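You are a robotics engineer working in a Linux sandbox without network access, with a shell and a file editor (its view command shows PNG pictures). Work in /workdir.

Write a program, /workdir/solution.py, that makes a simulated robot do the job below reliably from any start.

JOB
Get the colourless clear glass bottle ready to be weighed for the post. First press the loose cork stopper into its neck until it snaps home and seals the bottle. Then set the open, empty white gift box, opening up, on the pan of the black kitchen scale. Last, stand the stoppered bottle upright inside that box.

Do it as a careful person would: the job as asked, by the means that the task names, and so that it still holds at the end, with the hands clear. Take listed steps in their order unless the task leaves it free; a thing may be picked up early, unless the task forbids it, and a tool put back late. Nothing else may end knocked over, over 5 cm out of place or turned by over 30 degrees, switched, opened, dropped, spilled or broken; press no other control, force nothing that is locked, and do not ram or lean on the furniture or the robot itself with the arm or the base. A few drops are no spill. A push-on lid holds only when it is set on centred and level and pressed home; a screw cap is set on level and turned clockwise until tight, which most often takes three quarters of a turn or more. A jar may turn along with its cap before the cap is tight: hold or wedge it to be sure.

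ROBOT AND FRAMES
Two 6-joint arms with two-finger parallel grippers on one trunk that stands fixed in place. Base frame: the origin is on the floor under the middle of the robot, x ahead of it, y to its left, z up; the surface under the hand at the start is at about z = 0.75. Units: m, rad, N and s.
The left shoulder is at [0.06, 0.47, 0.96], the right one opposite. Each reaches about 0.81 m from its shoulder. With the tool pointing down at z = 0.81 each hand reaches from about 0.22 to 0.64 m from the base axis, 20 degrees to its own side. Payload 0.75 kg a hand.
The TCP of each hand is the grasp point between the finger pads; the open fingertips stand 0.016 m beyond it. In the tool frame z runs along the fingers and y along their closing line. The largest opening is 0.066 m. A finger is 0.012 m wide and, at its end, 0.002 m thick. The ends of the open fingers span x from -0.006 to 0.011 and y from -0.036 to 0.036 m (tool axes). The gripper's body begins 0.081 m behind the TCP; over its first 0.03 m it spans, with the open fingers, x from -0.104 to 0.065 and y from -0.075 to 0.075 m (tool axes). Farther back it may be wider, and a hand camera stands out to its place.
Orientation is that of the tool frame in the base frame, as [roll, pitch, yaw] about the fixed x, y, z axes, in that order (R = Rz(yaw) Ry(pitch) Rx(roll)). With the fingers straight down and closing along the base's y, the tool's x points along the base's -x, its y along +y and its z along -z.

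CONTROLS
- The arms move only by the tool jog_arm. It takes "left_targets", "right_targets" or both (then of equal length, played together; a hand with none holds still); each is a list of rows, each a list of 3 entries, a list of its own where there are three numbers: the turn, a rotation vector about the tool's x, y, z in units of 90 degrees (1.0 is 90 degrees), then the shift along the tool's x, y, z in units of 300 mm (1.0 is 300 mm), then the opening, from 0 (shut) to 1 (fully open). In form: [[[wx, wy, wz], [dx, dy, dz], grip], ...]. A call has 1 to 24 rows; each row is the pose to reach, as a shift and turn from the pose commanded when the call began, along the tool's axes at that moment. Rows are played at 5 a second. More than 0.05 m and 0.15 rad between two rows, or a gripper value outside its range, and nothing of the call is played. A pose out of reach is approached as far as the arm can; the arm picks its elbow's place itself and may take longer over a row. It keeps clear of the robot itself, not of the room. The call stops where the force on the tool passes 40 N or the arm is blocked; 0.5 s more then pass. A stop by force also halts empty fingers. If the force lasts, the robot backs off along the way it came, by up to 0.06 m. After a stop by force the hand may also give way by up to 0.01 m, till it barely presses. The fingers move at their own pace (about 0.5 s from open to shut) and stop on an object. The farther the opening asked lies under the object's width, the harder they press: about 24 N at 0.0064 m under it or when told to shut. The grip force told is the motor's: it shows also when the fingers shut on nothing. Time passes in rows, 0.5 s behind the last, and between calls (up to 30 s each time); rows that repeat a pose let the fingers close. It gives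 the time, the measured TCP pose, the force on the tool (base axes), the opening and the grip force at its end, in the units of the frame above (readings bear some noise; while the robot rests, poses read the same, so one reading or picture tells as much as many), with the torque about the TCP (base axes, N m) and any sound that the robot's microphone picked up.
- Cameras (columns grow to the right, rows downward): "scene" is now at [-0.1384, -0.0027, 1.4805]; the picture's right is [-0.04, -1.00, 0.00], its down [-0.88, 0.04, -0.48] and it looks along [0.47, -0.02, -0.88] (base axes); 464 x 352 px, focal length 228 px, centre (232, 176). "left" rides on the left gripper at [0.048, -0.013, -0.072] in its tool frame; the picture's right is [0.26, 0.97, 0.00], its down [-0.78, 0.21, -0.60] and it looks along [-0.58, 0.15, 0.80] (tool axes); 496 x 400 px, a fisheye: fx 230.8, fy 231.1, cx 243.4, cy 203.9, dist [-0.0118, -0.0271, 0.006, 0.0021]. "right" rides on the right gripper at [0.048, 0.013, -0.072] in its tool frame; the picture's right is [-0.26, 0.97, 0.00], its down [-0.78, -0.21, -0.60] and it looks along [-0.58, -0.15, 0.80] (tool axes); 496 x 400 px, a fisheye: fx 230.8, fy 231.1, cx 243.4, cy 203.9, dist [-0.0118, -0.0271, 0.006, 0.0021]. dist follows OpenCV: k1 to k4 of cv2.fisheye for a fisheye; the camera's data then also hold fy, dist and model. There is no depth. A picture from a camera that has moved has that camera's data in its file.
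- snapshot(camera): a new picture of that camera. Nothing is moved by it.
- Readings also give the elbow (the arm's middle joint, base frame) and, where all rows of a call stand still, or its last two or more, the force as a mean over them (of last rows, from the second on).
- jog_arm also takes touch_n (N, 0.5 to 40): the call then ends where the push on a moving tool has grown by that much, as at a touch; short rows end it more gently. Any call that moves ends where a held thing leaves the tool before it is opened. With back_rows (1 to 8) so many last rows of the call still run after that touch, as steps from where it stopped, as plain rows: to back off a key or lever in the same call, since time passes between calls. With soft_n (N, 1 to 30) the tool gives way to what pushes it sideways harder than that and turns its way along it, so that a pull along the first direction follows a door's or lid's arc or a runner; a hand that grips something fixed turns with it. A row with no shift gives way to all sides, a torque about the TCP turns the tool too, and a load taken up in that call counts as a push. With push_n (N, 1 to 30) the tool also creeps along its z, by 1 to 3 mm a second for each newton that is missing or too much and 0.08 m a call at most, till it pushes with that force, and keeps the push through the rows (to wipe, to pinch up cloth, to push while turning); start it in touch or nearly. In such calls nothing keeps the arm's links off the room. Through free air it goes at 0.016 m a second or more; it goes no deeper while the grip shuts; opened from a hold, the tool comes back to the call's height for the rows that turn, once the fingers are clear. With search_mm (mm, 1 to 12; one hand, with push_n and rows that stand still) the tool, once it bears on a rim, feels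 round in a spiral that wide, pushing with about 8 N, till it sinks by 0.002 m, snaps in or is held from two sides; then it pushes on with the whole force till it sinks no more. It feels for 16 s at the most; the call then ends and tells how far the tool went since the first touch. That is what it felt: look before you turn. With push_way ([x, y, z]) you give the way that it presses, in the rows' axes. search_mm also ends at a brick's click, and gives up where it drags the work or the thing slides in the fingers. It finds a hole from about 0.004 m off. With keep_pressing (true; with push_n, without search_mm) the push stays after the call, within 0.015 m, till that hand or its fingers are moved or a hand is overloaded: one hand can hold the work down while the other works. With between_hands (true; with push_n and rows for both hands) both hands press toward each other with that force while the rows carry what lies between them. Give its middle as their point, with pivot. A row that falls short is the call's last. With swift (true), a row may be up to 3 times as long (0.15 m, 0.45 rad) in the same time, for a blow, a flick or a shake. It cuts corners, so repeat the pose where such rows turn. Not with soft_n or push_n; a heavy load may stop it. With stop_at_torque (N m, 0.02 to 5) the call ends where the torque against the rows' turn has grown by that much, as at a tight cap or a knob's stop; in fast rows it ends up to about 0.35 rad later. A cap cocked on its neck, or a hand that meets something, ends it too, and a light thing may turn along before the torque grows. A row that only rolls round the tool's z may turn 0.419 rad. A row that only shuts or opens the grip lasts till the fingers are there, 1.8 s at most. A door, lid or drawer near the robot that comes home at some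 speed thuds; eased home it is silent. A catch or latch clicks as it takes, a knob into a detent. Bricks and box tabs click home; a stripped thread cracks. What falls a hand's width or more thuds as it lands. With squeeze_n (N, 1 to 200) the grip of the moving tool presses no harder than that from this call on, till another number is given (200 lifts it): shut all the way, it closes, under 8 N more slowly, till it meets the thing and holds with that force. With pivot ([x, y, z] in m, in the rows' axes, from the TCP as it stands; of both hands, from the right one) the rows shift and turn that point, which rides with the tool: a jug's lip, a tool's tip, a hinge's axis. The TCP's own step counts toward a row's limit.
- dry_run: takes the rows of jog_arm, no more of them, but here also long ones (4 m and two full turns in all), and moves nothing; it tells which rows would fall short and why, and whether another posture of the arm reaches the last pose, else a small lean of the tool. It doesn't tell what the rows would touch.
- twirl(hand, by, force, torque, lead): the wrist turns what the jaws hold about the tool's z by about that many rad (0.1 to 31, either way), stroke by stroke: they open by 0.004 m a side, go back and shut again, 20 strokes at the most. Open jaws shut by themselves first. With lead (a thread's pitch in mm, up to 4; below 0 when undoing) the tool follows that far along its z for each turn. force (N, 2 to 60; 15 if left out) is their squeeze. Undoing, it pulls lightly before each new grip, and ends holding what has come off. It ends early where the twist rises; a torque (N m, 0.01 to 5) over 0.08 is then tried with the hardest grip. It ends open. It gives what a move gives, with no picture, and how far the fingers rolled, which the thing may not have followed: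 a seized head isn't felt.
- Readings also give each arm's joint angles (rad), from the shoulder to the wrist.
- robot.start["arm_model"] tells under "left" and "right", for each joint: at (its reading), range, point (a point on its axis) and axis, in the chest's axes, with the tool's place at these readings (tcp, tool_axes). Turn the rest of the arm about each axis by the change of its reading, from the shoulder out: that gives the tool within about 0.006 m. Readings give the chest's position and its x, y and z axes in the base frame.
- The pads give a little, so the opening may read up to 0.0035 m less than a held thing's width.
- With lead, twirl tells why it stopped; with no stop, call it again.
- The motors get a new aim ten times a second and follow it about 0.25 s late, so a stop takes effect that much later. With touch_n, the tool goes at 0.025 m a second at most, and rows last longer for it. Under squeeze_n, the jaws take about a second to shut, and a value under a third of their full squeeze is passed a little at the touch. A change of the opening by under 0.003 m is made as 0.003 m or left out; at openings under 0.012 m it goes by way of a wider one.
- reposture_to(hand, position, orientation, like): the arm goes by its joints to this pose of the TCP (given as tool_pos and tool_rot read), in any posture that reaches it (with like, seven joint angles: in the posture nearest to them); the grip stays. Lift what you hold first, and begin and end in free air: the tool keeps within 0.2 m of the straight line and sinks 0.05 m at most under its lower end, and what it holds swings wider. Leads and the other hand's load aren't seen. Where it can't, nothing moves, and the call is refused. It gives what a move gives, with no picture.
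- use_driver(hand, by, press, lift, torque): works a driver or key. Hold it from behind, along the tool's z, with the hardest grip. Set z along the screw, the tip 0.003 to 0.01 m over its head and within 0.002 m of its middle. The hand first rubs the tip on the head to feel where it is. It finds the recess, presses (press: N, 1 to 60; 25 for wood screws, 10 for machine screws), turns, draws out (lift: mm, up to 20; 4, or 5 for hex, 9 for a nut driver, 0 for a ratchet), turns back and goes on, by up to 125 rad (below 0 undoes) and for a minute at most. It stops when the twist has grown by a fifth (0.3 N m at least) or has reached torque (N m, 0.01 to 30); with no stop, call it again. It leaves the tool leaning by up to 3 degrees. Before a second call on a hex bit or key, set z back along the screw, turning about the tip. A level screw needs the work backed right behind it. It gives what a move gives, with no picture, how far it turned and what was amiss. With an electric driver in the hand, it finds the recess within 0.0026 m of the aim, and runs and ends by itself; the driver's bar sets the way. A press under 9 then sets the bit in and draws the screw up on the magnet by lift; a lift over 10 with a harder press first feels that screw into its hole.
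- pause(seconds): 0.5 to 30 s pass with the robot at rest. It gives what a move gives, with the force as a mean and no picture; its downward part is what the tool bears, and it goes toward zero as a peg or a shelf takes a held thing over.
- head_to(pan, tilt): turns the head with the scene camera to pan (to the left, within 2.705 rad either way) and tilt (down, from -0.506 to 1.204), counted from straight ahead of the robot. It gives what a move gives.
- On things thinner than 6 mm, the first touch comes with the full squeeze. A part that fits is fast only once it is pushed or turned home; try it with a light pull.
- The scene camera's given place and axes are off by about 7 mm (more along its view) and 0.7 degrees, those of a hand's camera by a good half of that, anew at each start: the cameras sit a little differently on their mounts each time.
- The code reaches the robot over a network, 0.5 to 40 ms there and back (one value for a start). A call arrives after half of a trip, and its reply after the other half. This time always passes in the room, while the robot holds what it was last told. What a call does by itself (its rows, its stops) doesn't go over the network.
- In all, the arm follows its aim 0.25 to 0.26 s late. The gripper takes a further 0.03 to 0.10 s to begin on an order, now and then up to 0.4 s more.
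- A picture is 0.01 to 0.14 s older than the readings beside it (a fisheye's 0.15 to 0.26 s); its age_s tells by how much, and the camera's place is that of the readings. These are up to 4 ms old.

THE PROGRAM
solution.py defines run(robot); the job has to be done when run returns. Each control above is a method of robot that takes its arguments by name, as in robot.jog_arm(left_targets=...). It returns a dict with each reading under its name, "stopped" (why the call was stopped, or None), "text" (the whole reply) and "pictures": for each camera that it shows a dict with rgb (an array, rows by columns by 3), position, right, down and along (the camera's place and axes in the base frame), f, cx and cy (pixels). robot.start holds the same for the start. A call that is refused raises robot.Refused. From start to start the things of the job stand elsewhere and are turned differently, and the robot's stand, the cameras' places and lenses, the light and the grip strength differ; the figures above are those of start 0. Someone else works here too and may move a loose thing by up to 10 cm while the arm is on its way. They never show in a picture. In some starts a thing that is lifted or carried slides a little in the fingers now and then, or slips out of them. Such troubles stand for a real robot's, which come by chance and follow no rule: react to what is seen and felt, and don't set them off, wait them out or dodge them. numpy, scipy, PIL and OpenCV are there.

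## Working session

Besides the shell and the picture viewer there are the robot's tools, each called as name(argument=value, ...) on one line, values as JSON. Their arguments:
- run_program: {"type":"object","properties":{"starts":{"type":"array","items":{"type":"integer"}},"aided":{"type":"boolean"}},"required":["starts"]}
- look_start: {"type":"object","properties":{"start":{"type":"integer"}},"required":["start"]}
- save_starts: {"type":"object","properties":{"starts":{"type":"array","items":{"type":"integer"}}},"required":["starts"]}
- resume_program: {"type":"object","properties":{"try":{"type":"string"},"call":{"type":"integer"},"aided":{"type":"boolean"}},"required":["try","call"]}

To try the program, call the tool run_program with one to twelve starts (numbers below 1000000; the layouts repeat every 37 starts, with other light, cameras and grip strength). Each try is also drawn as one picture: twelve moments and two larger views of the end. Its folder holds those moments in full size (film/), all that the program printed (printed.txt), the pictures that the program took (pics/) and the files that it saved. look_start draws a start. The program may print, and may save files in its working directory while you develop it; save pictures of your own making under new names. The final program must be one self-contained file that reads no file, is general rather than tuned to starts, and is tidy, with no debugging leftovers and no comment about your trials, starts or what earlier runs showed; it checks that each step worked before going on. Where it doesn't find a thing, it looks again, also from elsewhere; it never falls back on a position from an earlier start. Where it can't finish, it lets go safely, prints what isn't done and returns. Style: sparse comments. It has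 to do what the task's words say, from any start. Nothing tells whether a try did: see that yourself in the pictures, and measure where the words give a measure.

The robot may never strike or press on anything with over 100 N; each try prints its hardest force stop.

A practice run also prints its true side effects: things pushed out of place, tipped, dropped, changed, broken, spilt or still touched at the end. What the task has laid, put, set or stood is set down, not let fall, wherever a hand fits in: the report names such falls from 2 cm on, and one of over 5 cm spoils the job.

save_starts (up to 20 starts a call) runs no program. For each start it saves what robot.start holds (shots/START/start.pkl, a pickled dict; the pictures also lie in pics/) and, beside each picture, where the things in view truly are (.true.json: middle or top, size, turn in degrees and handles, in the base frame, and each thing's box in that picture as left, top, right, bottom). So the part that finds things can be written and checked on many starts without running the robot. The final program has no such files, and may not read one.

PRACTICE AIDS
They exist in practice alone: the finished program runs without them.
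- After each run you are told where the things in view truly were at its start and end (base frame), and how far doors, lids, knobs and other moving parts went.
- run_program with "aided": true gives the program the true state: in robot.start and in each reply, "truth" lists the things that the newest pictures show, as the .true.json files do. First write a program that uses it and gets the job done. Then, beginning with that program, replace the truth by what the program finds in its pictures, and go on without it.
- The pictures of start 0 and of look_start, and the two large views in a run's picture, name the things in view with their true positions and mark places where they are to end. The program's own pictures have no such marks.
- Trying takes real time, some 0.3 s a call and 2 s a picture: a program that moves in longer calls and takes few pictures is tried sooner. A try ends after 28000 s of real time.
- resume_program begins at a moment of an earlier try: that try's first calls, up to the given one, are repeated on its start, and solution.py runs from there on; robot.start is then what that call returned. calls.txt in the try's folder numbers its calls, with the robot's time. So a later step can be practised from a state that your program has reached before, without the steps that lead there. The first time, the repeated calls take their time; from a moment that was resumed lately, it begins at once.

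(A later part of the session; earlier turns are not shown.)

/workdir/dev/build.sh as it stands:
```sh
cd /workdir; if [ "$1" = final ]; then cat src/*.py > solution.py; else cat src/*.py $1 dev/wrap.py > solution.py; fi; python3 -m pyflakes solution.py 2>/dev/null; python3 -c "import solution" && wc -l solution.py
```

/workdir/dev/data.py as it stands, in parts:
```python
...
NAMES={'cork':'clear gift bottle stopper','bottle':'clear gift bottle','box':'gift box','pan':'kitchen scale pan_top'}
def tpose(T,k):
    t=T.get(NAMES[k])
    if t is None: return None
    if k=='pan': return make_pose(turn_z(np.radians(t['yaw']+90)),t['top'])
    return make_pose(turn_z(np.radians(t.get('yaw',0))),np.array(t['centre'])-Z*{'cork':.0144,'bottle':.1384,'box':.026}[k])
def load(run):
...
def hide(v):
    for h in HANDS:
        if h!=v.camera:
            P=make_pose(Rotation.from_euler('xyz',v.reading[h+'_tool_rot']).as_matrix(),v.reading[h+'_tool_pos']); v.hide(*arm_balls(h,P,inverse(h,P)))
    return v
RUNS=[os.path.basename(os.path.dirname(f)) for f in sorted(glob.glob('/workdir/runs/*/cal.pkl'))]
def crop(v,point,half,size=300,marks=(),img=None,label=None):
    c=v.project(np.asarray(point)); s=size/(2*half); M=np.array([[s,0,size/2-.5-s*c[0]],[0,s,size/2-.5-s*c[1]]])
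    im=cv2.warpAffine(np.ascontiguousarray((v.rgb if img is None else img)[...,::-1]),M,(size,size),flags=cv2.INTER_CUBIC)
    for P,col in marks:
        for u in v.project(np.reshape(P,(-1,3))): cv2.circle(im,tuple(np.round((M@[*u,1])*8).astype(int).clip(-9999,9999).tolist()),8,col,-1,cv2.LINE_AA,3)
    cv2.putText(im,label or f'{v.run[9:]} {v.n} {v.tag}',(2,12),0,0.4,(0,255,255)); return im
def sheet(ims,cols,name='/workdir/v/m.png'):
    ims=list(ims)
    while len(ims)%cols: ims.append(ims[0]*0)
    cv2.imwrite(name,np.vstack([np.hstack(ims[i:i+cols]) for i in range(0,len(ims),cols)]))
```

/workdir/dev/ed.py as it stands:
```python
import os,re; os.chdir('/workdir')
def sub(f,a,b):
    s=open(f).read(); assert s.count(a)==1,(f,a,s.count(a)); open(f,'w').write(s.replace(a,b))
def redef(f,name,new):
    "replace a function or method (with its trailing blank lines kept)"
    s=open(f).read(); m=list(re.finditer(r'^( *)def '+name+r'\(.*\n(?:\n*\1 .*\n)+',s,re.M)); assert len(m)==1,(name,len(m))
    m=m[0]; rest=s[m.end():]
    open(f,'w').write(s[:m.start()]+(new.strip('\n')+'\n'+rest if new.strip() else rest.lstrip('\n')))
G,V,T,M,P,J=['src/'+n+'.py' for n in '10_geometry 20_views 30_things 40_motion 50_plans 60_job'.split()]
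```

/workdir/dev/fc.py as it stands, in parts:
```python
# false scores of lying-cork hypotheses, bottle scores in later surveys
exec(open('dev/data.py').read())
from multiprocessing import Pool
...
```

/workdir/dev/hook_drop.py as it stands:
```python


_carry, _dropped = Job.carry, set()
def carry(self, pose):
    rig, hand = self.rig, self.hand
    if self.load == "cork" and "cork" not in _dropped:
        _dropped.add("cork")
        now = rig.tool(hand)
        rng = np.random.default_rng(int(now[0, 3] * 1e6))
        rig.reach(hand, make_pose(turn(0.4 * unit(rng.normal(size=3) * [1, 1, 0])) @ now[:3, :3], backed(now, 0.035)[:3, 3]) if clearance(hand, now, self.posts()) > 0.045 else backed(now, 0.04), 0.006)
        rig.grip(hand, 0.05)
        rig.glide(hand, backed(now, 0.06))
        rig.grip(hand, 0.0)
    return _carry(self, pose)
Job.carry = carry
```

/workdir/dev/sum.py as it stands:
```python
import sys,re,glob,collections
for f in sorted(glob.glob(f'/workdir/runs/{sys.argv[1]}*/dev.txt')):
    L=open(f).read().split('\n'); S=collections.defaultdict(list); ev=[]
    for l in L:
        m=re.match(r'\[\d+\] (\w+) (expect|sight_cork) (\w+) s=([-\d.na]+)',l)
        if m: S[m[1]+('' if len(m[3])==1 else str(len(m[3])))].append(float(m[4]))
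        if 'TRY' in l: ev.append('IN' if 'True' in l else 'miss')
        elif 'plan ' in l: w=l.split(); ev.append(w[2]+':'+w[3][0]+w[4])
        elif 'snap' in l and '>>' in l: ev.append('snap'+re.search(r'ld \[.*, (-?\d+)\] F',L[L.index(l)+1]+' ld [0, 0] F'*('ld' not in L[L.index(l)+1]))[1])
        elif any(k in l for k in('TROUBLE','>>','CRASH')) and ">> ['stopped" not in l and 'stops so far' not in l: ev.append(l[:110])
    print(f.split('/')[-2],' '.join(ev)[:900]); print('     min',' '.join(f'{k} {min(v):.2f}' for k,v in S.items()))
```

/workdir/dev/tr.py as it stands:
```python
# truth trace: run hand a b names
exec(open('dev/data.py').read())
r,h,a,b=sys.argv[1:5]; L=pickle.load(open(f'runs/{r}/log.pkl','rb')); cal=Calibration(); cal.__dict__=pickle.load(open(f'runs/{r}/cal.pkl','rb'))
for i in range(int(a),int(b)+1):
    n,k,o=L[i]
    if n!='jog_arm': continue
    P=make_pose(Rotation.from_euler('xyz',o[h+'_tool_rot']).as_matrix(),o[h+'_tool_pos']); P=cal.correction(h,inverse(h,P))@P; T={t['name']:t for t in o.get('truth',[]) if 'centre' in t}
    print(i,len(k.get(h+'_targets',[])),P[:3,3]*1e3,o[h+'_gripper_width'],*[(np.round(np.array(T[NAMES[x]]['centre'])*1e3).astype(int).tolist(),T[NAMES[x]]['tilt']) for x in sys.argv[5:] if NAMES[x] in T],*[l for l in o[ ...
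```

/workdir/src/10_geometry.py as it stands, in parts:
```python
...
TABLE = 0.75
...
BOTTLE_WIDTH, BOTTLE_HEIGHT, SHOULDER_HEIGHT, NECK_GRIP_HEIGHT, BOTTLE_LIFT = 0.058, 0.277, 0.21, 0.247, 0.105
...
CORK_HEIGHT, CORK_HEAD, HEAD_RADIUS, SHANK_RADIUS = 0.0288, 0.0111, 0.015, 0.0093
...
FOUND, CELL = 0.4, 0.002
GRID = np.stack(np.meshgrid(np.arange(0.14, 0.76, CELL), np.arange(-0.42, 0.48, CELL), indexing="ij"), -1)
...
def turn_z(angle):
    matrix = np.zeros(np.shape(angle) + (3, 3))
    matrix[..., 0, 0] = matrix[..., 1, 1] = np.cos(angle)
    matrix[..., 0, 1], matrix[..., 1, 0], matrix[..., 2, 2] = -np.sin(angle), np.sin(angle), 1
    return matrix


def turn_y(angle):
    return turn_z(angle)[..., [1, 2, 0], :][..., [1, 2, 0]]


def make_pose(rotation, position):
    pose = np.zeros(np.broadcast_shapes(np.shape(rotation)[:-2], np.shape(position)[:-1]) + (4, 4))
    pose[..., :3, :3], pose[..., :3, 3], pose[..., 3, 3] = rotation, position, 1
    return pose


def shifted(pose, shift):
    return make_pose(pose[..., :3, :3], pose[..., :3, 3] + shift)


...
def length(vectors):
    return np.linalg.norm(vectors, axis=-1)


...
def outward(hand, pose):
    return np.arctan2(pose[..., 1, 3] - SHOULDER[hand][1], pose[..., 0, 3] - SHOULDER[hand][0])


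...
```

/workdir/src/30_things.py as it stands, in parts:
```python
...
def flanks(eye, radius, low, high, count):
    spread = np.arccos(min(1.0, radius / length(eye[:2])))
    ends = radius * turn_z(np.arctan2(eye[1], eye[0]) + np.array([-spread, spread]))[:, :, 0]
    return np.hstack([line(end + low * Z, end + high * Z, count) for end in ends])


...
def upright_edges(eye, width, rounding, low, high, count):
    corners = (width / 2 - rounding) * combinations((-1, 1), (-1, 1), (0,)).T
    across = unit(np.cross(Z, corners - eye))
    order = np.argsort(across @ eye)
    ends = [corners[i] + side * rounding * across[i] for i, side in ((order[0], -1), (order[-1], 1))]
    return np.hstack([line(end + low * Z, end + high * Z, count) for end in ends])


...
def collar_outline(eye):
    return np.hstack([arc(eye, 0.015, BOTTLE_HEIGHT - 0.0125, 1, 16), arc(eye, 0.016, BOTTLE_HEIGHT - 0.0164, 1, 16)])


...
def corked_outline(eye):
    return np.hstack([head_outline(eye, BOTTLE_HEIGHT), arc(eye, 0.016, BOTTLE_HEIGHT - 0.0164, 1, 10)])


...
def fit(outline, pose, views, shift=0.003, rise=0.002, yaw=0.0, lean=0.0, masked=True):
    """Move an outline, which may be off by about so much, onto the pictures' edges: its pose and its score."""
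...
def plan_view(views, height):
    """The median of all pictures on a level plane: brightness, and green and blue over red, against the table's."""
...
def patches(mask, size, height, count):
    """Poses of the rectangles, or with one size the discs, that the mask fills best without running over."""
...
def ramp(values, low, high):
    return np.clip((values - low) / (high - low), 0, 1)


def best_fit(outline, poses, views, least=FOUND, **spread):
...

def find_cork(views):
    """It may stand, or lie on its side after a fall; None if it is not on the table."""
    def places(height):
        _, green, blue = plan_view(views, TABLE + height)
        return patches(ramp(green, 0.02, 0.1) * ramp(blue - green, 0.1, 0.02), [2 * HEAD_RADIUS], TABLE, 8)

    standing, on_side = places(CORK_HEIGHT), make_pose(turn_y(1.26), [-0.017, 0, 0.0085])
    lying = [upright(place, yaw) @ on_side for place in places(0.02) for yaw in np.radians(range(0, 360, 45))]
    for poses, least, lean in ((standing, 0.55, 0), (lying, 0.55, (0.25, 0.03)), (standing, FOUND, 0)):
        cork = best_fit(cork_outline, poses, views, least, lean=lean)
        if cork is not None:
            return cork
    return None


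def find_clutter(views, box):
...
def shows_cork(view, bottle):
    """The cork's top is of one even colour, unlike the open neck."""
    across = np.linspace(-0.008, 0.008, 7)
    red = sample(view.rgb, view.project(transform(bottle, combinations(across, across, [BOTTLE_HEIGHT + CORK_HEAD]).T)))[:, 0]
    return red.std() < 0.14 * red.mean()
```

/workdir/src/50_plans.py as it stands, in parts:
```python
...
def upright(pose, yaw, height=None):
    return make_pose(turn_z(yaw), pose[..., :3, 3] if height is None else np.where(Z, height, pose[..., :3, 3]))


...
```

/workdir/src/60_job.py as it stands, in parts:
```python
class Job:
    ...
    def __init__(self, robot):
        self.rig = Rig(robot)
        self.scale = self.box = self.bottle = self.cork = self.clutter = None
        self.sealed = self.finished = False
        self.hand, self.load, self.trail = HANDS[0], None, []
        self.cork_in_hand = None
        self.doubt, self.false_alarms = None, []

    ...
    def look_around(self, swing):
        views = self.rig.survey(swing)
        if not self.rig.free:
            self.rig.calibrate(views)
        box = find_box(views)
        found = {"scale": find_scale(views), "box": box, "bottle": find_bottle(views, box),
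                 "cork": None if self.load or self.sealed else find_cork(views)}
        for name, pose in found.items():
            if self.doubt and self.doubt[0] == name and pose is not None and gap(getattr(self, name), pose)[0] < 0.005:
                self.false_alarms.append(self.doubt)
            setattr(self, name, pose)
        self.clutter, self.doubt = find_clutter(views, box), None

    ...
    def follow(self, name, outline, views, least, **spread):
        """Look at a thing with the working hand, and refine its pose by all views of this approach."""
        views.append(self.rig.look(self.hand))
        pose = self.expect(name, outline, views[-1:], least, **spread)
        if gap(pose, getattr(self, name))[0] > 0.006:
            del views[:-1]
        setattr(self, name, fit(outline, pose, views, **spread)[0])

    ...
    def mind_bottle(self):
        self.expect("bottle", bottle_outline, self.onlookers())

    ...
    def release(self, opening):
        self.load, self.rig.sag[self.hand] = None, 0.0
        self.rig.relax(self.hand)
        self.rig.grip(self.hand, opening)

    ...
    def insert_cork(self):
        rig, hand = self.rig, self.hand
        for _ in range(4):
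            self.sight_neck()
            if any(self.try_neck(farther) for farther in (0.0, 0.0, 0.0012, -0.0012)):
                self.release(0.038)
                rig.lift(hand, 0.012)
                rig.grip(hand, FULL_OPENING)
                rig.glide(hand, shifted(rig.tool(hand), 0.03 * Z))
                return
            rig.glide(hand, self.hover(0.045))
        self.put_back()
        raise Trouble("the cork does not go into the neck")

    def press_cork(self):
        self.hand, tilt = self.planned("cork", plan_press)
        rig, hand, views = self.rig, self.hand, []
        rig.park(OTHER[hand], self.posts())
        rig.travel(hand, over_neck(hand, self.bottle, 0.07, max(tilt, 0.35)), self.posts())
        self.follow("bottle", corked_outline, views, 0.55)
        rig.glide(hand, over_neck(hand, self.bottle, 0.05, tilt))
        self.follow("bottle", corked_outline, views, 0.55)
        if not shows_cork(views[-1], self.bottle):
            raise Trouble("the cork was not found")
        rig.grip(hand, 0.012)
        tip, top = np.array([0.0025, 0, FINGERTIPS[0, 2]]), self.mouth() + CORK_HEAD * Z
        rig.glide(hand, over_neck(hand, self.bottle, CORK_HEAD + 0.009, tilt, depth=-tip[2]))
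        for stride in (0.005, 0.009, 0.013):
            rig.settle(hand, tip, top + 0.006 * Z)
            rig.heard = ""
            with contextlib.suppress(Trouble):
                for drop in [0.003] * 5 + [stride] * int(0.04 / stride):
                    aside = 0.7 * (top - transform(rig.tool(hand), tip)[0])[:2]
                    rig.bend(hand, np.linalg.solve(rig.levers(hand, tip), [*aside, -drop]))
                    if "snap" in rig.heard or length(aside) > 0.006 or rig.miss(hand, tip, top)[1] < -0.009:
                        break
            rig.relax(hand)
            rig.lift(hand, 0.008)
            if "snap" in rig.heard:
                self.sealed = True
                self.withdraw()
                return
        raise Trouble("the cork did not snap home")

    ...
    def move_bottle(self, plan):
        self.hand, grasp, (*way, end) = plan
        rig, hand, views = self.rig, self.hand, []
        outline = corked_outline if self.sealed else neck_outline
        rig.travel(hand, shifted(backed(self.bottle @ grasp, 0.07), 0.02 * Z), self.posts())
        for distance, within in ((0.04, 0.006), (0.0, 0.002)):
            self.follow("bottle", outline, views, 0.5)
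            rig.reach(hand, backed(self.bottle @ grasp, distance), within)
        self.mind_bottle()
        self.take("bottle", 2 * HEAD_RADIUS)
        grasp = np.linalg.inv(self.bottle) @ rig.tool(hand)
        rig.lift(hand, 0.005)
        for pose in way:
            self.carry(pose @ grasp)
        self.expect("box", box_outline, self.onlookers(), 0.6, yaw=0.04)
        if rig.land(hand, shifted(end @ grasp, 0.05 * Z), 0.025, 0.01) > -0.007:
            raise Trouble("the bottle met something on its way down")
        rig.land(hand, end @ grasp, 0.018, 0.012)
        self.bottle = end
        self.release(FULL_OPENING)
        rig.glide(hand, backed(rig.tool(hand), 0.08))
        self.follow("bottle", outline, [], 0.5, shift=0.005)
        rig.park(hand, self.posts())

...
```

run_program(starts=[6,14,22,9], aided=true)

```text
start 6: the program ran to its end; ended at 505 s after 379 calls; force stops 0; side effects: none; picture: runs/014_start6/film.png
truly, at the start (base frame, m): clear gift bottle middle [0.393, 0.171, 0.888], turned -45.0 degrees; gift box middle [0.434, 0.033, 0.776], turned -17.0 degrees; kitchen scale pan top [0.368, -0.13, 0.768], turned -90.0 degrees; gift box top [0.434, 0.033, 0.754], turned -17.0 degrees; clear gift bottle stopper middle [0.32, 0.17, 0.764], turned -90.0 degrees
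truly, at the end (base frame, m): clear gift bottle middle [0.369, -0.133, 0.91], turned -90.0 degrees; gift box middle [0.37, -0.134, 0.794], turned -1.0 degrees; kitchen scale pan top [0.368, -0.13, 0.768], turned -90.0 degrees; gift box top [0.37, -0.134, 0.772], turned -1.0 degrees; clear gift bottle stopper middle [0.369, -0.133, 1.047], turned 108.0 degrees; silver rhinestone strip middle [0.552, -0.37, 0.751], its own corners [[0.446, -0.333, 0.751], [0.442, -0.348, 0.751], [0.661, -0.399, 0.751], [0.665, -0.384, 0.751]], 100% lying open; sponge middle [0.6, 0.35, 0.766]; dial middle [0.61, 0.205, 0.798], turned to 0.0 degrees (shut 0.0, open 355.0); kitchen scale tare button middle [0.264, -0.185, 0.769], slid to -0.0 (shut 0.0, open 0.002); kitchen scale middle [0.35, -0.13, 0.759], turned -90.0 degrees; kitchen timer middle [0.61, 0.205, 0.767], turned -80.0 degrees
truly, parts that move: dial turns from 0 (shut) to 355 (open) degrees: 0 at the start, 0 to 0 on the way, 0 at the end; kitchen scale tare button slides from 0 (shut) to 2 (open) mm: -0 at the start, -0 to -0 on the way, -0 at the end
Looking again: the cork slipped out.
Looking again: the box is not where it was.
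Done: the corked bottle stands in the box on the scale.

start 14: the program ran to its end; ended at 398 s after 325 calls; force stops 0; side effects: none; picture: runs/014_start14/film.png
truly, at the start (base frame, m): clear gift bottle middle [0.271, 0.096, 0.888], turned 168.0 degrees; gift box middle [0.476, 0.092, 0.776], turned 93.0 degrees; kitchen scale pan top [0.368, -0.08, 0.768], turned -90.0 degrees; gift box top [0.476, 0.092, 0.754], turned 93.0 degrees; clear gift bottle stopper middle [0.32, 0.22, 0.764], turned -90.0 degrees; kitchen scale tare button middle [0.264, -0.135, 0.769], slid to -0.0 (shut 0.0, open 0.002); kitchen scale middle [0.35, -0.08, 0.759], turned -90.0 degrees
truly, at the end (base frame, m): clear gift bottle middle [0.369, -0.08, 0.91], turned 180.0 degrees; gift box middle [0.37, -0.084, 0.794], turned 89.0 degrees; kitchen scale pan top [0.368, -0.08, 0.768], turned -90.0 degrees; gift box top [0.37, -0.084, 0.772], turned 89.0 degrees; clear gift bottle stopper middle [0.369, -0.08, 1.047], turned -126.0 degrees; silver rhinestone strip middle [0.552, -0.32, 0.751], its own corners [[0.446, -0.283, 0.751], [0.442, -0.298, 0.751], [0.661, -0.349, 0.751], [0.665, -0.334, 0.751]], 100% lying open; dial middle [0.61, 0.255, 0.798], turned to 0.0 degrees (shut 0.0, open 355.0); sponge middle [0.6, 0.4, 0.766]; kitchen timer middle [0.61, 0.255, 0.767], turned -80.0 degrees; kitchen scale tare button middle [0.264, -0.135, 0.769], slid to -0.0 (shut 0.0, open 0.002)
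truly, parts that move: kitchen scale tare button slides from 0 (shut) to 2 (open) mm: -0 at the start, -0 to -0 on the way, -0 at the end; dial turns from 0 (shut) to 355 (open) degrees: 0 at the start, 0 to 0 on the way, 0 at the end
Looking again: the cork slipped out.
Done: the corked bottle stands in the box on the scale.

start 22: the program ran to its end; ended at 380 s after 312 calls; force stops 0; side effects: none; picture: runs/014_start22/film.png
truly, at the start (base frame, m): clear gift bottle middle [0.246, 0.181, 0.888], turned -86.0 degrees; gift box middle [0.468, 0.126, 0.776], turned -65.0 degrees; kitchen scale pan top [0.368, -0.08, 0.768], turned -90.0 degrees; gift box top [0.468, 0.126, 0.754], turned -65.0 degrees; clear gift bottle stopper middle [0.32, 0.22, 0.764], turned -90.0 degrees; dial middle [0.61, 0.255, 0.798], turned to 0.0 degrees (shut 0.0, open 355.0)
truly, at the end (base frame, m): clear gift bottle middle [0.378, -0.075, 0.91], turned -96.0 degrees; gift box middle [0.376, -0.078, 0.794], turned -90.0 degrees; kitchen scale pan top [0.368, -0.08, 0.768], turned -90.0 degrees; gift box top [0.376, -0.078, 0.772], turned -90.0 degrees; clear gift bottle stopper middle [0.378, -0.075, 1.047], turned -60.0 degrees; dial middle [0.61, 0.255, 0.798], turned to 0.0 degrees (shut 0.0, open 355.0); sponge middle [0.6, 0.4, 0.766]; silver rhinestone strip middle [0.552, -0.32, 0.751], its own corners [[0.446, -0.283, 0.751], [0.442, -0.298, 0.751], [0.661, -0.349, 0.751], [0.665, -0.334, 0.751]], 100% lying open; kitchen timer middle [0.61, 0.255, 0.767], turned -80.0 degrees; kitchen scale tare button middle [0.264, -0.135, 0.769], slid to -0.0 (shut 0.0, open 0.002)
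truly, parts that move: dial turns from 0 (shut) to 355 (open) degrees: 0 at the start, 0 to 0 on the way, 0 at the end; kitchen scale tare button slides from 0 (shut) to 2 (open) mm: -0 at the start, -0 to -0 on the way, -0 at the end
Looking again: the cork slipped out.
Done: the corked bottle stands in the box on the scale.

start 9: the program ran to its end; ended at 1266 s after 701 calls; force stops 0; side effects: clear bottle/cap tipped; picture: runs/014_start9/film.png
truly, at the start (base frame, m): clear gift bottle middle [0.397, 0.131, 0.888], turned -91.0 degrees; gift box middle [0.476, 0.029, 0.776], turned 101.0 degrees; kitchen scale pan top [0.368, -0.13, 0.768], turned -90.0 degrees; gift box top [0.476, 0.029, 0.754], turned 101.0 degrees; clear gift bottle stopper middle [0.32, 0.17, 0.764], turned -90.0 degrees; kitchen scale tare button middle [0.264, -0.185, 0.769], slid to -0.0 (shut 0.0, open 0.002); kitchen scale middle [0.35, -0.13, 0.759], turned -90.0 degrees
truly, at the end (base frame, m): clear gift bottle middle [0.397, 0.131, 0.888], turned -91.0 degrees; gift box middle [0.476, 0.029, 0.776], turned 101.0 degrees; kitchen scale pan top [0.368, -0.13, 0.768], turned -90.0 degrees; gift box top [0.476, 0.029, 0.754], turned 101.0 degrees; silver rhinestone strip middle [0.552, -0.37, 0.751], its own corners [[0.446, -0.333, 0.751], [0.442, -0.348, 0.751], [0.661, -0.399, 0.751], [0.665, -0.384, 0.751]], 100% lying open; sponge middle [0.6, 0.35, 0.766]; clear gift bottle stopper middle [0.325, 0.174, 0.763], turned -119.0 degrees; dial middle [0.61, 0.205, 0.798], turned to 0.0 degrees (shut 0.0, open 355.0); kitchen scale tare button middle [0.264, -0.185, 0.769], slid to -0.0 (shut 0.0, open 0.002); kitchen scale middle [0.35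, -0.13, 0.759], turned -90.0 degrees; kitchen timer middle [0.61, 0.205, 0.767], turned -80.0 degrees
truly, parts that move: kitchen scale tare button slides from 0 (shut) to 2 (open) mm: -0 at the start, -0 to -0 on the way, -0 at the end; dial turns from 0 (shut) to 355 (open) degrees: 0 at the start, 0 to 0 on the way, 0 at the end
Looking again: the cork slipped out.
Looking again: the cork was not found.
Looking again: the cork was not found.
Looking again: the bottle is not where it was.
Looking again: the cork was not found.
Looking again: the cork was not found.
Looking again: the cork was not found.
Looking again: the cork was not found.
Looking again: the cork was not found.
Looking again: the cork was not found.
Looking again: the bottle is not where it was.
Looking again: the bottle is not where it was.
Not done: the cork is not pressed home; the box is not on the pan; the bottle was not seen standing in the box.
```

```bash
cd /workdir; python3 dev/sum.py 014 | cut -c1-260; cat > dev/t1.py <<'E'
exec(open('dev/data.py').read())
V=[hide(v) for v in load('014_start9')]; 
S=[i for i,v in enumerate(V) if v.camera=='scene' and i>=14 and [w.camera[0] for w in V[i-14:i]]==list('l'*7+'r'*7)]
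W=V[S[1]-14:S[1]+1]; t=W[-1].T[NAMES['cork']]; print(t); c=np.array(t['centre'])
ims=[crop(v,c,22,150,label=str(v.n)) for v in W]
for h in (.02,):
    light, green, blue = plan_view(W, TABLE + h); m=ramp(green, 0.02, 0.1) * ramp(blue - green, 0.1, 0.02); P=patches(m, [2 * HEAD_RADIUS], TABLE, 8)
    print([round(length((p[:3,3]-c)[:2])*1e3) for p in P])
    i,j=np.round((c[:2]-GRID[0,0])/CELL).astype(int); ims.append(cv2.resize(np.uint8(np.dstack([m]*3)[i-25:i+25,j-25:j+25]*255),(150,150)))
on_side = make_pose(turn_y(1.26), [-0.017, 0, 0.0085]); o=[]
for yaw in np.radians(range(0,360,45)):
    q,s=fit(cork_outline,make_pose(turn_z(yaw),[*c[:2],TABLE])@on_side,W,lean=(.25,.03)); q,s=fit(cork_outline,q,W,lean=(.25,.03)); o.append(round(float(s),2))
print(o); sheet(ims,8)
E
python3 dev/t1.py
```

```text
014_start14 cork:l20 [78] TROUBLE the cork slipped out cork:l59 miss IN press:l0 snap-18 box:r40 bottle:r50
     min cork 0.91 bottle2 0.81 neck 0.63 corked 0.81 box 1.12 box3 0.91 scale3 0.83 box2 1.13 boxed3 0.64
014_start22 cork:l44 [77] TROUBLE the cork slipped out cork:l29 IN press:l0 snap-12 box:r50 bottle:l70
     min cork 0.93 bottle2 0.68 neck 0.68 corked 0.53 box 1.01 box3 0.97 scale3 1.01 box2 0.88 boxed3 0.55
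014_start6 cork:l41 [78] TROUBLE the cork slipped out cork:l32 IN press:l0 snap-15 box:r30 [227] TROUBLE the box is not where it was box:r30 bottle:l80
     min cork 0.88 bottle2 0.54 neck 0.83 corked 0.61 box 0.05 box3 0.89 scale3 0.90 box2 0.91 boxed3 0.59
014_start9 cork:l41 [77] TROUBLE the cork slipped out press:l5 [135] TROUBLE the cork was not found press:l5 [192] TROUBLE the cork was not found bottle:l40 cork:l56 bottle:l40 [248] TROUBLE the bottle is not where it was press:l5 [305] TROUBLE the cork was no
     min cork 0.83 bottle2 0.67 corked 0.45 neck 0.34
{'name': 'clear gift bottle stopper', 'centre': [0.325, 0.174, 0.763], 'size': [0.03, 0.03, 0.029], 'yaw': -119.0, 'tilt': 72, 'foot_top_z': [0.738, 0.788]}
[161, 296, 536, 592, 505, 380, 325, 278]
[0.34, 0.36, 0.37, 0.26, 0.28, 0.29, 0.53, 0.57]
```

View /workdir/v/m.png

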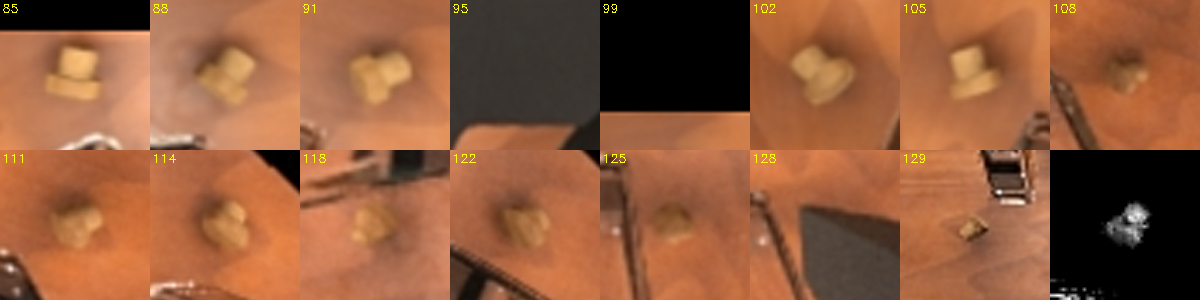

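```bash
cd /workdir && cat > dev/sv.py <<'E'
# cache of all surveys' plan views
exec(open('dev/data.py').read())
def surveys(r,most=3):
    V=load(r); S=[i for i,v in enumerate(V) if v.camera=='scene' and i>=14 and [w.camera[0] for w in V[i-14:i]]==list('l'*7+'r'*7)]
    for i in S[:most]: yield [hide(v) for v in V[i-14:i+1]]
if __name__=='__main__':
    out=pickle.load(open('dev/pv.pkl','rb')) if os.path.exists('dev/pv.pkl') else {}
    for r in RUNS:
        if r in out or r[:3]=='010': continue
        out[r]=[]
        for W in surveys(r):
            t=W[-1].T.get(NAMES['cork'])
            if t and t['centre'][2]<.77: out[r].append((t,{h:np.float16(plan_view(W,TABLE+h)) for h in (.02,.0288)}))
    pickle.dump(out,open('dev/pv.pkl','wb')); print(sum(map(len,out.values())))
E
python3 dev/sv.py; cat > dev/t2.py <<'E'
exec(open('dev/data.py').read())
D=pickle.load(open('dev/pv.pkl','rb'))
def local(x): return x-cv2.resize(cv2.medianBlur(np.float32(x[::8,::8]),5),x.shape[::-1])
M={'now':lambda l,g,b:ramp(g,.02,.1)*ramp(b-g,.1,.02),
   'low':lambda l,g,b:ramp(g,.01,.05)*ramp(b-g,.1,.02),
   'gb':lambda l,g,b:ramp(g-.6*b,.02,.07),
   'gb2':lambda l,g,b:ramp(g-.6*b,.02,.07)*ramp(b,.15,.05),
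   'gb3':lambda l,g,b:ramp(g-.7*b,.03,.09)}
for name,f in M.items():
  for h in (.02,.0288):
    R={0:[],1:[]}
    for r,S in D.items():
        for t,pv in S:
            P=patches(f(*np.float64(pv[h])),[.03],TABLE,20); d=[length(p[:2,3]-t['centre'][:2]) for p in P]
            R[t['tilt']>45].append(int(np.argmin(d)) if min(d)<.012 else 20)
    print(name,h,'up',sorted(R[0])[-8:],'lying',sorted(R[1]))
E
python3 dev/t2.py
```

```text
37
now 0.02 up [0, 0, 0, 0, 0, 0, 0, 8] lying [0, 0, 0, 1, 2, 12, 16]
now 0.0288 up [0, 0, 0, 0, 0, 1, 2, 2] lying [7, 12, 18, 20, 20, 20, 20]
low 0.02 up [0, 0, 0, 0, 0, 0, 0, 1] lying [0, 0, 0, 0, 0, 0, 0]
low 0.0288 up [0, 0, 0, 0, 0, 0, 0, 0] lying [0, 0, 0, 0, 2, 2, 5]
gb 0.02 up [2, 2, 2, 2, 3, 3, 5, 11] lying [0, 0, 1, 2, 2, 5, 11]
gb 0.0288 up [0, 0, 0, 0, 1, 2, 2, 8] lying [4, 5, 10, 18, 20, 20, 20]
gb2 0.02 up [6, 7, 7, 8, 8, 9, 9, 20] lying [0, 0, 2, 3, 4, 5, 15]
gb2 0.0288 up [3, 4, 4, 5, 5, 5, 7, 17] lying [7, 7, 11, 18, 20, 20, 20]
gb3 0.02 up [18, 20, 20, 20, 20, 20, 20, 20] lying [4, 6, 13, 18, 18, 20, 20]
gb3 0.0288 up [17, 20, 20, 20, 20, 20, 20, 20] lying [20, 20, 20, 20, 20, 20, 20]
```

```bash
cd /workdir; cat > dev/fc.py <<'E'
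from sv import *
from multiprocessing import Pool
on_side = make_pose(turn_y(1.26), [-0.017, 0, 0.0085])
def sc(p,V,**k):
    q,s=fit(cork_outline,p,V,**k)
    return fit(cork_outline,q,V,**k)[1] if s>.2 else s
def go(r):
    out=[]
    for V in surveys(r):
        t=V[-1].T.get(NAMES['cork'])
        if not t or t['centre'][2]>.77: continue
        row=[t['tilt']>45]
        for h,n in ((.0288,4),(.02,3)):
            _, green, blue = plan_view(V, TABLE + h); P=patches(ramp(green, 0.01, 0.05) * ramp(blue - green, 0.1, 0.02), [2 * HEAD_RADIUS], TABLE, n)
            S=[sc(p,V) if h>.025 else np.nanmax([sc(upright(p,y)@on_side,V,lean=(.25,.03)) for y in np.radians(range(0,360,45))]) for p in P]
            row+=[S[0],np.nanmax(S[1:])]
        out.append(row)
    return out
cv2.setNumThreads(1); np.set_printoptions(precision=2)
with Pool(2) as p: A=np.array(sum(p.map(go,[r for r in RUNS if r[:3]!='010']),[]))
for k in (0,1):
    B=A[A[:,0]==k,1:]; print('lying' if k else 'up','[as up, false up, as lying, false lying] min',B.min(0),'med',np.median(B,0),'max',B.max(0))
E
OMP_NUM_THREADS=1 timeout 560 python3 dev/fc.py 2>&1 | tail -3
```

```text
up [as up, false up, as lying, false lying] min [ 0.55  0.02  0.17 -0.01] med [0.73 0.3  0.4  0.26] max [0.89 0.36 0.49 0.43]
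lying [as up, false up, as lying, false lying] min [0.02 0.28 0.55 0.27] med [0.32 0.33 0.62 0.29] max [0.41 0.41 0.71 0.42]
```

```bash
cd /workdir && cat > dev/t3.py <<'E'
exec(open('dev/data.py').read())
H=BOTTLE_HEIGHT
def sides(eye): return np.hstack([flanks(eye,.0135,.225,.255,12),flanks(eye,.0155,H-.011,H-.002,6)])
def side_collar(eye): return np.hstack([sides(eye),collar_outline(eye)[:,::2]])
def side_body(eye): return np.hstack([side_collar(eye),upright_edges(eye,BOTTLE_WIDTH,.005,.1,.18,8)])
def side_corked(eye): return np.hstack([sides(eye),corked_outline(eye)])
O=[corked_outline,side_collar,side_body,side_corked]; R=[]
for r in RUNS:
    if r<'009' or r[:3]=='010': continue
    ns=[];on=False
    for l in open(f'runs/{r}/dev.txt'):
        w=l.split()
        if len(w)>2 and w[1]=='==': on=w[2]=='move_bottle'; k=0
        if on and len(w)>2 and w[1] in('corked','neck') and w[2]=='expect':
            k+=1
            if k<3: ns.append((int(w[0][1:-1]),w[1]))
    V={v.n:v for v in load(r)}
    for n,kind in ns:
        v=V[n]; B=tpose(v.T,'bottle'); ref=fit(corked_outline if kind=='corked' else side_collar,B,[v],shift=.005)[0]; row=[]
        for f in O:
            p,s=fit(f,shifted(ref,[.002,-.001,0]),[v]); row+=[s,np.nanmax([0]+[fit(f,shifted(ref,turn_z(outward(v.camera,B))@d),[v])[1] for d in ([.05,0,0],[0,.04,0],[0,-.04,0],[.02,.025,0])]),length((p-ref)[:2,3])*1e3]
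        if kind=='neck': print(r,n,np.round(row[3:9],2).tolist())
        else: R.append(row)
R=np.array(R).reshape(len(R),-1,3)
for i,f in enumerate(O): print(f.__name__,'true',np.round(np.percentile(R[:,i,0],[0,10,50]),2).tolist(),'false',np.round(np.percentile(R[:,i,1],[50,90,100]),2).tolist(),'err',np.percentile(R[:,i,2],[50,90,100]))
E
OMP_NUM_THREADS=1 timeout 560 python3 dev/t3.py
```

```text
014_start9 245 [0.77, 0.42, 0.97, 0.79, 0.32, 1.69]
014_start9 248 [0.66, 0.28, 2.04, 0.72, 0.19, 1.14]
014_start9 694 [0.78, 0.55, 1.1, 0.79, 0.41, 1.47]
014_start9 697 [0.49, 0.32, 4.38, 0.64, 0.22, 5.72]
corked_outline true [0.54, 0.74, 0.87] false [0.4, 0.61, 0.79] err [0.2 0.6 1.8]
side_collar true [0.39, 0.46, 0.61] false [0.41, 0.54, 0.94] err [ 1.8  8.1 10.4]
side_body true [0.41, 0.49, 0.62] false [0.35, 0.51, 0.69] err [3.4 5.8 8.2]
side_corked true [0.57, 0.67, 0.74] false [0.32, 0.53, 0.7] err [0.8 1.3 3.3]
```

```bash
cd /workdir && python3 - <<'E'
exec(open('dev/ed.py').read())
redef(T,'find_cork','''
def find_cork(views):
    """It may stand, or lie on its side after a fall; None if it is not on the table."""
    def places(height):
        _, green, blue = plan_view(views, TABLE + height)
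        return patches(ramp(green, 0.01, 0.05) * ramp(blue - green, 0.1, 0.02), [2 * HEAD_RADIUS], TABLE, 8)

    standing, on_side = places(CORK_HEIGHT), make_pose(turn_y(1.26), [-0.017, 0, 0.0085])
    lying = [upright(place, yaw) @ on_side for place in places(0.02)[:4] for yaw in np.radians(range(0, 360, 45))]
    for poses, least, lean in ((standing, 0.5, 0), (lying, 0.47, (0.25, 0.03)), (standing[:2], 0.38, 0)):
        cork = best_fit(cork_outline, poses, views, least, lean=lean)
        if cork is not None:
            return cork
    return None
''')
sub(J,"self.sealed = self.finished = False","self.corked = self.sealed = self.finished = False")
sub(J,"None if self.load or self.sealed else","None if self.load or self.corked else")
sub(J,"""                self.release(0.038)
""","""                self.corked = True
                self.release(0.038)
""")
sub(J,"""        if not shows_cork(views[-1], self.bottle):
""","""        self.corked = shows_cork(views[-1], self.bottle)
        if not self.corked:
""")
sub(J,"corked_outline if self.sealed else neck_outline","corked_outline if self.corked else bottle_outline")
sub(J,"""            self.follow("bottle", outline, views, 0.5)
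""","""            self.follow("bottle", outline, views, FOUND)
            self.mind_bottle()
""")
sub(J,"""outline, [], 0.5, shift=0.005)""","""outline, [], FOUND, shift=0.005)""")
E
sed -i 's/^O=.*/O=[corked_outline,bottle_outline,side_body]; R=[]/; s/if r<.009. or r\[:3\]==.010.: continue/if r!="014_start9": continue/; /^R=np.array/,$d' dev/t3.py; python3 dev/t3.py; sh dev/build.sh dev/hook_drop.py
```

```text
014_start9 245 [0.9, 0.22, 3.45, 0.79, 0.32, 1.69]
014_start9 248 [0.96, 0.3, 0.37, 0.72, 0.19, 1.14]
014_start9 694 [0.91, 0.21, 6.17, 0.79, 0.41, 1.47]
014_start9 697 [0.92, 0.26, 6.41, 0.64, 0.22, 5.72]
1381 solution.py
```

run_program(starts=[9,34], aided=true)

```text
start 9: the program ran to its end; ended at 988 s after 645 calls; force stops 0; side effects: clear bottle tipped; clear bottle/cap tipped; clear bottle was dropped, not set down; picture: runs/015_start9/film.png
truly, at the start (base frame, m): clear gift bottle middle [0.397, 0.131, 0.888], turned -91.0 degrees; gift box middle [0.476, 0.029, 0.776], turned 101.0 degrees; kitchen scale pan top [0.368, -0.13, 0.768], turned -90.0 degrees; gift box top [0.476, 0.029, 0.754], turned 101.0 degrees; clear gift bottle stopper middle [0.32, 0.17, 0.764], turned -90.0 degrees; kitchen scale tare button middle [0.264, -0.185, 0.769], slid to -0.0 (shut 0.0, open 0.002); kitchen scale middle [0.35, -0.13, 0.759], turned -90.0 degrees
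truly, at the end (base frame, m): clear gift bottle middle [0.371, -0.022, 0.794], turned -90.0 degrees; gift box middle [0.477, 0.029, 0.776], turned 101.0 degrees; kitchen scale pan top [0.368, -0.13, 0.768], turned -90.0 degrees; gift box top [0.477, 0.029, 0.754], turned 101.0 degrees; silver rhinestone strip middle [0.552, -0.37, 0.751], its own corners [[0.446, -0.333, 0.751], [0.442, -0.348, 0.751], [0.661, -0.399, 0.751], [0.665, -0.384, 0.751]], 100% lying open; sponge middle [0.6, 0.35, 0.766]; clear gift bottle stopper middle [0.322, 0.174, 0.763], turned -122.0 degrees; kitchen scale tare button middle [0.264, -0.185, 0.769], slid to -0.0 (shut 0.0, open 0.002); dial middle [0.61, 0.205, 0.798], turned to 0.0 degrees (shut 0.0, open 355.0); kitchen scale middle [0.35, -0.13, 0.759], turned -90.0 degrees; kitchen timer middle [0.61, 0.205, 0.767], turned -80.0 degrees
truly, parts that move: kitchen scale tare button slides from 0 (shut) to 2 (open) mm: -0 at the start, -0 to -0 on the way, -0 at the end; dial turns from 0 (shut) to 355 (open) degrees: 0 at the start, 0 to 0 on the way, 0 at the end
Looking again: the cork slipped out.
Looking again: stopped in row 7 (left hand): the held thing left the tool.
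Looking again: the bottle was not found.
Looking again: the bottle was not found.
Looking again: the bottle was not found.
Looking again: the bottle was not found.
Looking again: the bottle was not found.
Looking again: the bottle was not found.
Looking again: the bottle was not found.
Looking again: the bottle was not found.
Looking again: the bottle was not found.
Looking again: the bottle was not found.
Not done: the cork is not pressed home; the box is not on the pan; the bottle was not seen standing in the box.

start 34: the program ran to its end; ended at 418 s after 323 calls; force stops 0; side effects: none; picture: runs/015_start34/film.png
truly, at the start (base frame, m): clear gift bottle middle [0.391, 0.233, 0.888], turned -167.0 degrees; gift box middle [0.443, 0.126, 0.776], turned -91.0 degrees; kitchen scale pan top [0.368, -0.08, 0.768], turned -90.0 degrees; gift box top [0.443, 0.126, 0.754], turned -91.0 degrees; clear gift bottle stopper middle [0.32, 0.22, 0.764], turned -90.0 degrees; dial middle [0.61, 0.255, 0.798], turned to 0.0 degrees (shut 0.0, open 355.0)
truly, at the end (base frame, m): clear gift bottle middle [0.367, -0.084, 0.91], turned 172.0 degrees; gift box middle [0.37, -0.087, 0.794], turned 180.0 degrees; kitchen scale pan top [0.368, -0.08, 0.768], turned -90.0 degrees; gift box top [0.37, -0.087, 0.772], turned 180.0 degrees; clear gift bottle stopper middle [0.367, -0.084, 1.047], turned 136.0 degrees; dial middle [0.61, 0.255, 0.798], turned to 0.0 degrees (shut 0.0, open 355.0); sponge middle [0.6, 0.4, 0.766]; silver rhinestone strip middle [0.552, -0.32, 0.751], its own corners [[0.446, -0.283, 0.751], [0.442, -0.298, 0.751], [0.661, -0.349, 0.751], [0.665, -0.334, 0.751]], 100% lying open; kitchen timer middle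 [0.61, 0.255, 0.767], turned -80.0 degrees; kitchen scale tare button middle [0.264, -0.135, 0.769], slid to -0.0 (shut 0.0, open 0.002)
truly, parts that move: dial turns from 0 (shut) to 355 (open) degrees: 0 at the start, 0 to 0 on the way, 0 at the end; kitchen scale tare button slides from 0 (shut) to 2 (open) mm: -0 at the start, -0 to -0 on the way, -0 at the end
Looking again: the cork slipped out.
Done: the corked bottle stands in the box on the scale.
```

```bash
cd /workdir && sed -n '/== move_bottle/,/== look_around/p' runs/015_start9/dev.txt | cut -c1-140 | grep -v follow; n=$(grep -m1 "TROUBLE stopped" runs/015_start9/dev.txt | tr -d '[]' | cut -d' ' -f1); python3 dev/tr.py 015_start9 left $((n-6)) $((n+3)) bottle; echo; n=$(grep -m1 "TROUBLE stopped" runs/011_start19/dev.txt | tr -d '[]' | cut -d' ' -f1); python3 dev/tr.py 011_start19 right $((n-4)) $((n+1)) bottle; python3 - <<'E'
import pickle,glob
for r,h in (('015_start9','left'),('011_start19','right')):
    L=pickle.load(open(f'runs/{r}/log.pkl','rb')); n=[i for i,x in enumerate(L) if x[2].get('stopped')][0]
    print(r,[(L[i][2].get('clock'),L[i][2].get(h+'_gripper_force')) for i in range(n-5,n+1)])
E
```

```text
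[129] == move_bottle 0
[132] bottle expect l s=0.91 [0.3986, 0.1309, 0.7478] d [4.0, -3.7, -2.2] 0 [0.397, 0.131, 0.888] 0
[134] bottle expect sr s=0.67 [0.3957, 0.1328, 0.7494] d [-2.7, 1.8, 1.6] 0 [0.397, 0.131, 0.888] 0
[135] reach l [0.3829, 0.146, 1.0275] ld [1, 0, -7] F [0, -1, 8] 0.066 
[137] bottle expect l s=0.98 [0.3997, 0.1307, 0.7502] d [1.3, -0.3, 2.4] 0 [0.397, 0.131, 0.888] 0
[139] bottle expect sr s=0.65 [0.3952, 0.1313, 0.75] d [-5.4, 1.3, -0.2] 0 [0.397, 0.131, 0.888] 0
[141] reach l [0.4041, 0.1271, 0.9956] ld [3, -3, -1] F [-9, 11, -2] 0.066 
[144] bottle expect sr s=0.70 [0.3961, 0.1322, 0.7501] d [-4.5, 2.2, -0.1] 0 [0.397, 0.131, 0.888] 0
[145] grip l [0.4051, 0.126, 0.9965] ld [2, -2, -2] F [-10, 10, 0] 0.029 
[148] >> ['stopped in row 7 (left hand): the held thing left the tool; the commanded pose is now the measured one'] stopped in row 7 (left h
[148] TROUBLE stopped in row 7 (left hand): the held thing left the tool
[148] == withdraw 230
[148] == put_back 230
[150] grip l [0.3992, 0.1332, 1.0884] ld [0, 0, 0] F [1, -1, 2] 0.026 
[152] grip l [0.3991, 0.1336, 1.1066] ld [-2, 2, 13] F [2, -3, -8] 0.066 
[153] == look_around 236
145 3 [405.1 126.  996.5] 0.029 ([398, 132, 889], 0)
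146 1 [ 405.7  126.8 1001.3] 0.029 ([400, 131, 893], 1)
147 1 [ 404.6  125.9 1006.5] 0.029 ([399, 129, 898], 1)
148 8 [ 399.2  133.2 1088.5] 0.0 ([371, -22, 794], 83)
149 1 [ 399.2  133.2 1088.4] 0.0 ([371, -22, 794], 83)
150 3 [ 399.2  133.2 1088.4] 0.026 ([371, -22, 794], 83)
151 1 [ 399.1  133.8 1104.8] 0.026 ([371, -22, 794], 83)

015_start9 [(None, None), (None, None), (225.8, 34.4), (226.5, 32.3), (227.2, 33.1), (229.6, 25.4)]
011_start19 [(None, None), (272.7, 0.1), (273.6, 0.0), (274.4, 0.1), (275.1, 0.1), (277.4, 0.0)]
```

```bash
cd /workdir; n=$(grep -m1 "TROUBLE stopped" runs/011_start19/dev.txt | tr -d '[]' | cut -d' ' -f1); grep -m1 "TROUBLE stopped" runs/011_start19/dev.txt;  python3 dev/tr.py 011_start19 left $((n-4)) $((n+1)) bottle; python3 dev/sum.py 015_start34 | cut -c1-200; cat > dev/t1.py <<'E'
from sv import *
W=list(surveys('015_start9',3))[2]; t=W[-1].T[NAMES['bottle']]; print(t); c=np.array(t['centre'])
ims=[crop(v,c,100,300,label=str(v.n)) for v in (W[1],W[4],W[8],W[11],W[14])]
for h in (.015,.03,.05):
    l,g,b=plan_view(W,TABLE+h); m=ramp(l, 0.9, 0.55) * ramp(b, 0.5, 0.3); ims.append(np.uint8(np.dstack([m]*3)*255)[:300,50:350][::-1,::-1])
sheet(ims,4)
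E
python3 dev/t1.py
```

```text
015_start34 cork:l41 [81] TROUBLE the cork slipped out cork:l35 IN press:l0 snap-20 box:l20 bottle:l70
     min cork 0.80 bottle2 0.44 neck 0.79 corked 0.53 box 0.95 box3 0.84 scale3 0.96 box2 1.01 boxed3 0.57
{'name': 'clear gift bottle', 'centre': [0.371, -0.022, 0.794], 'size': [0.058, 0.058, 0.277], 'yaw': -90.0, 'tilt': 83, 'foot_top_z': [0.749, 0.84]}
```

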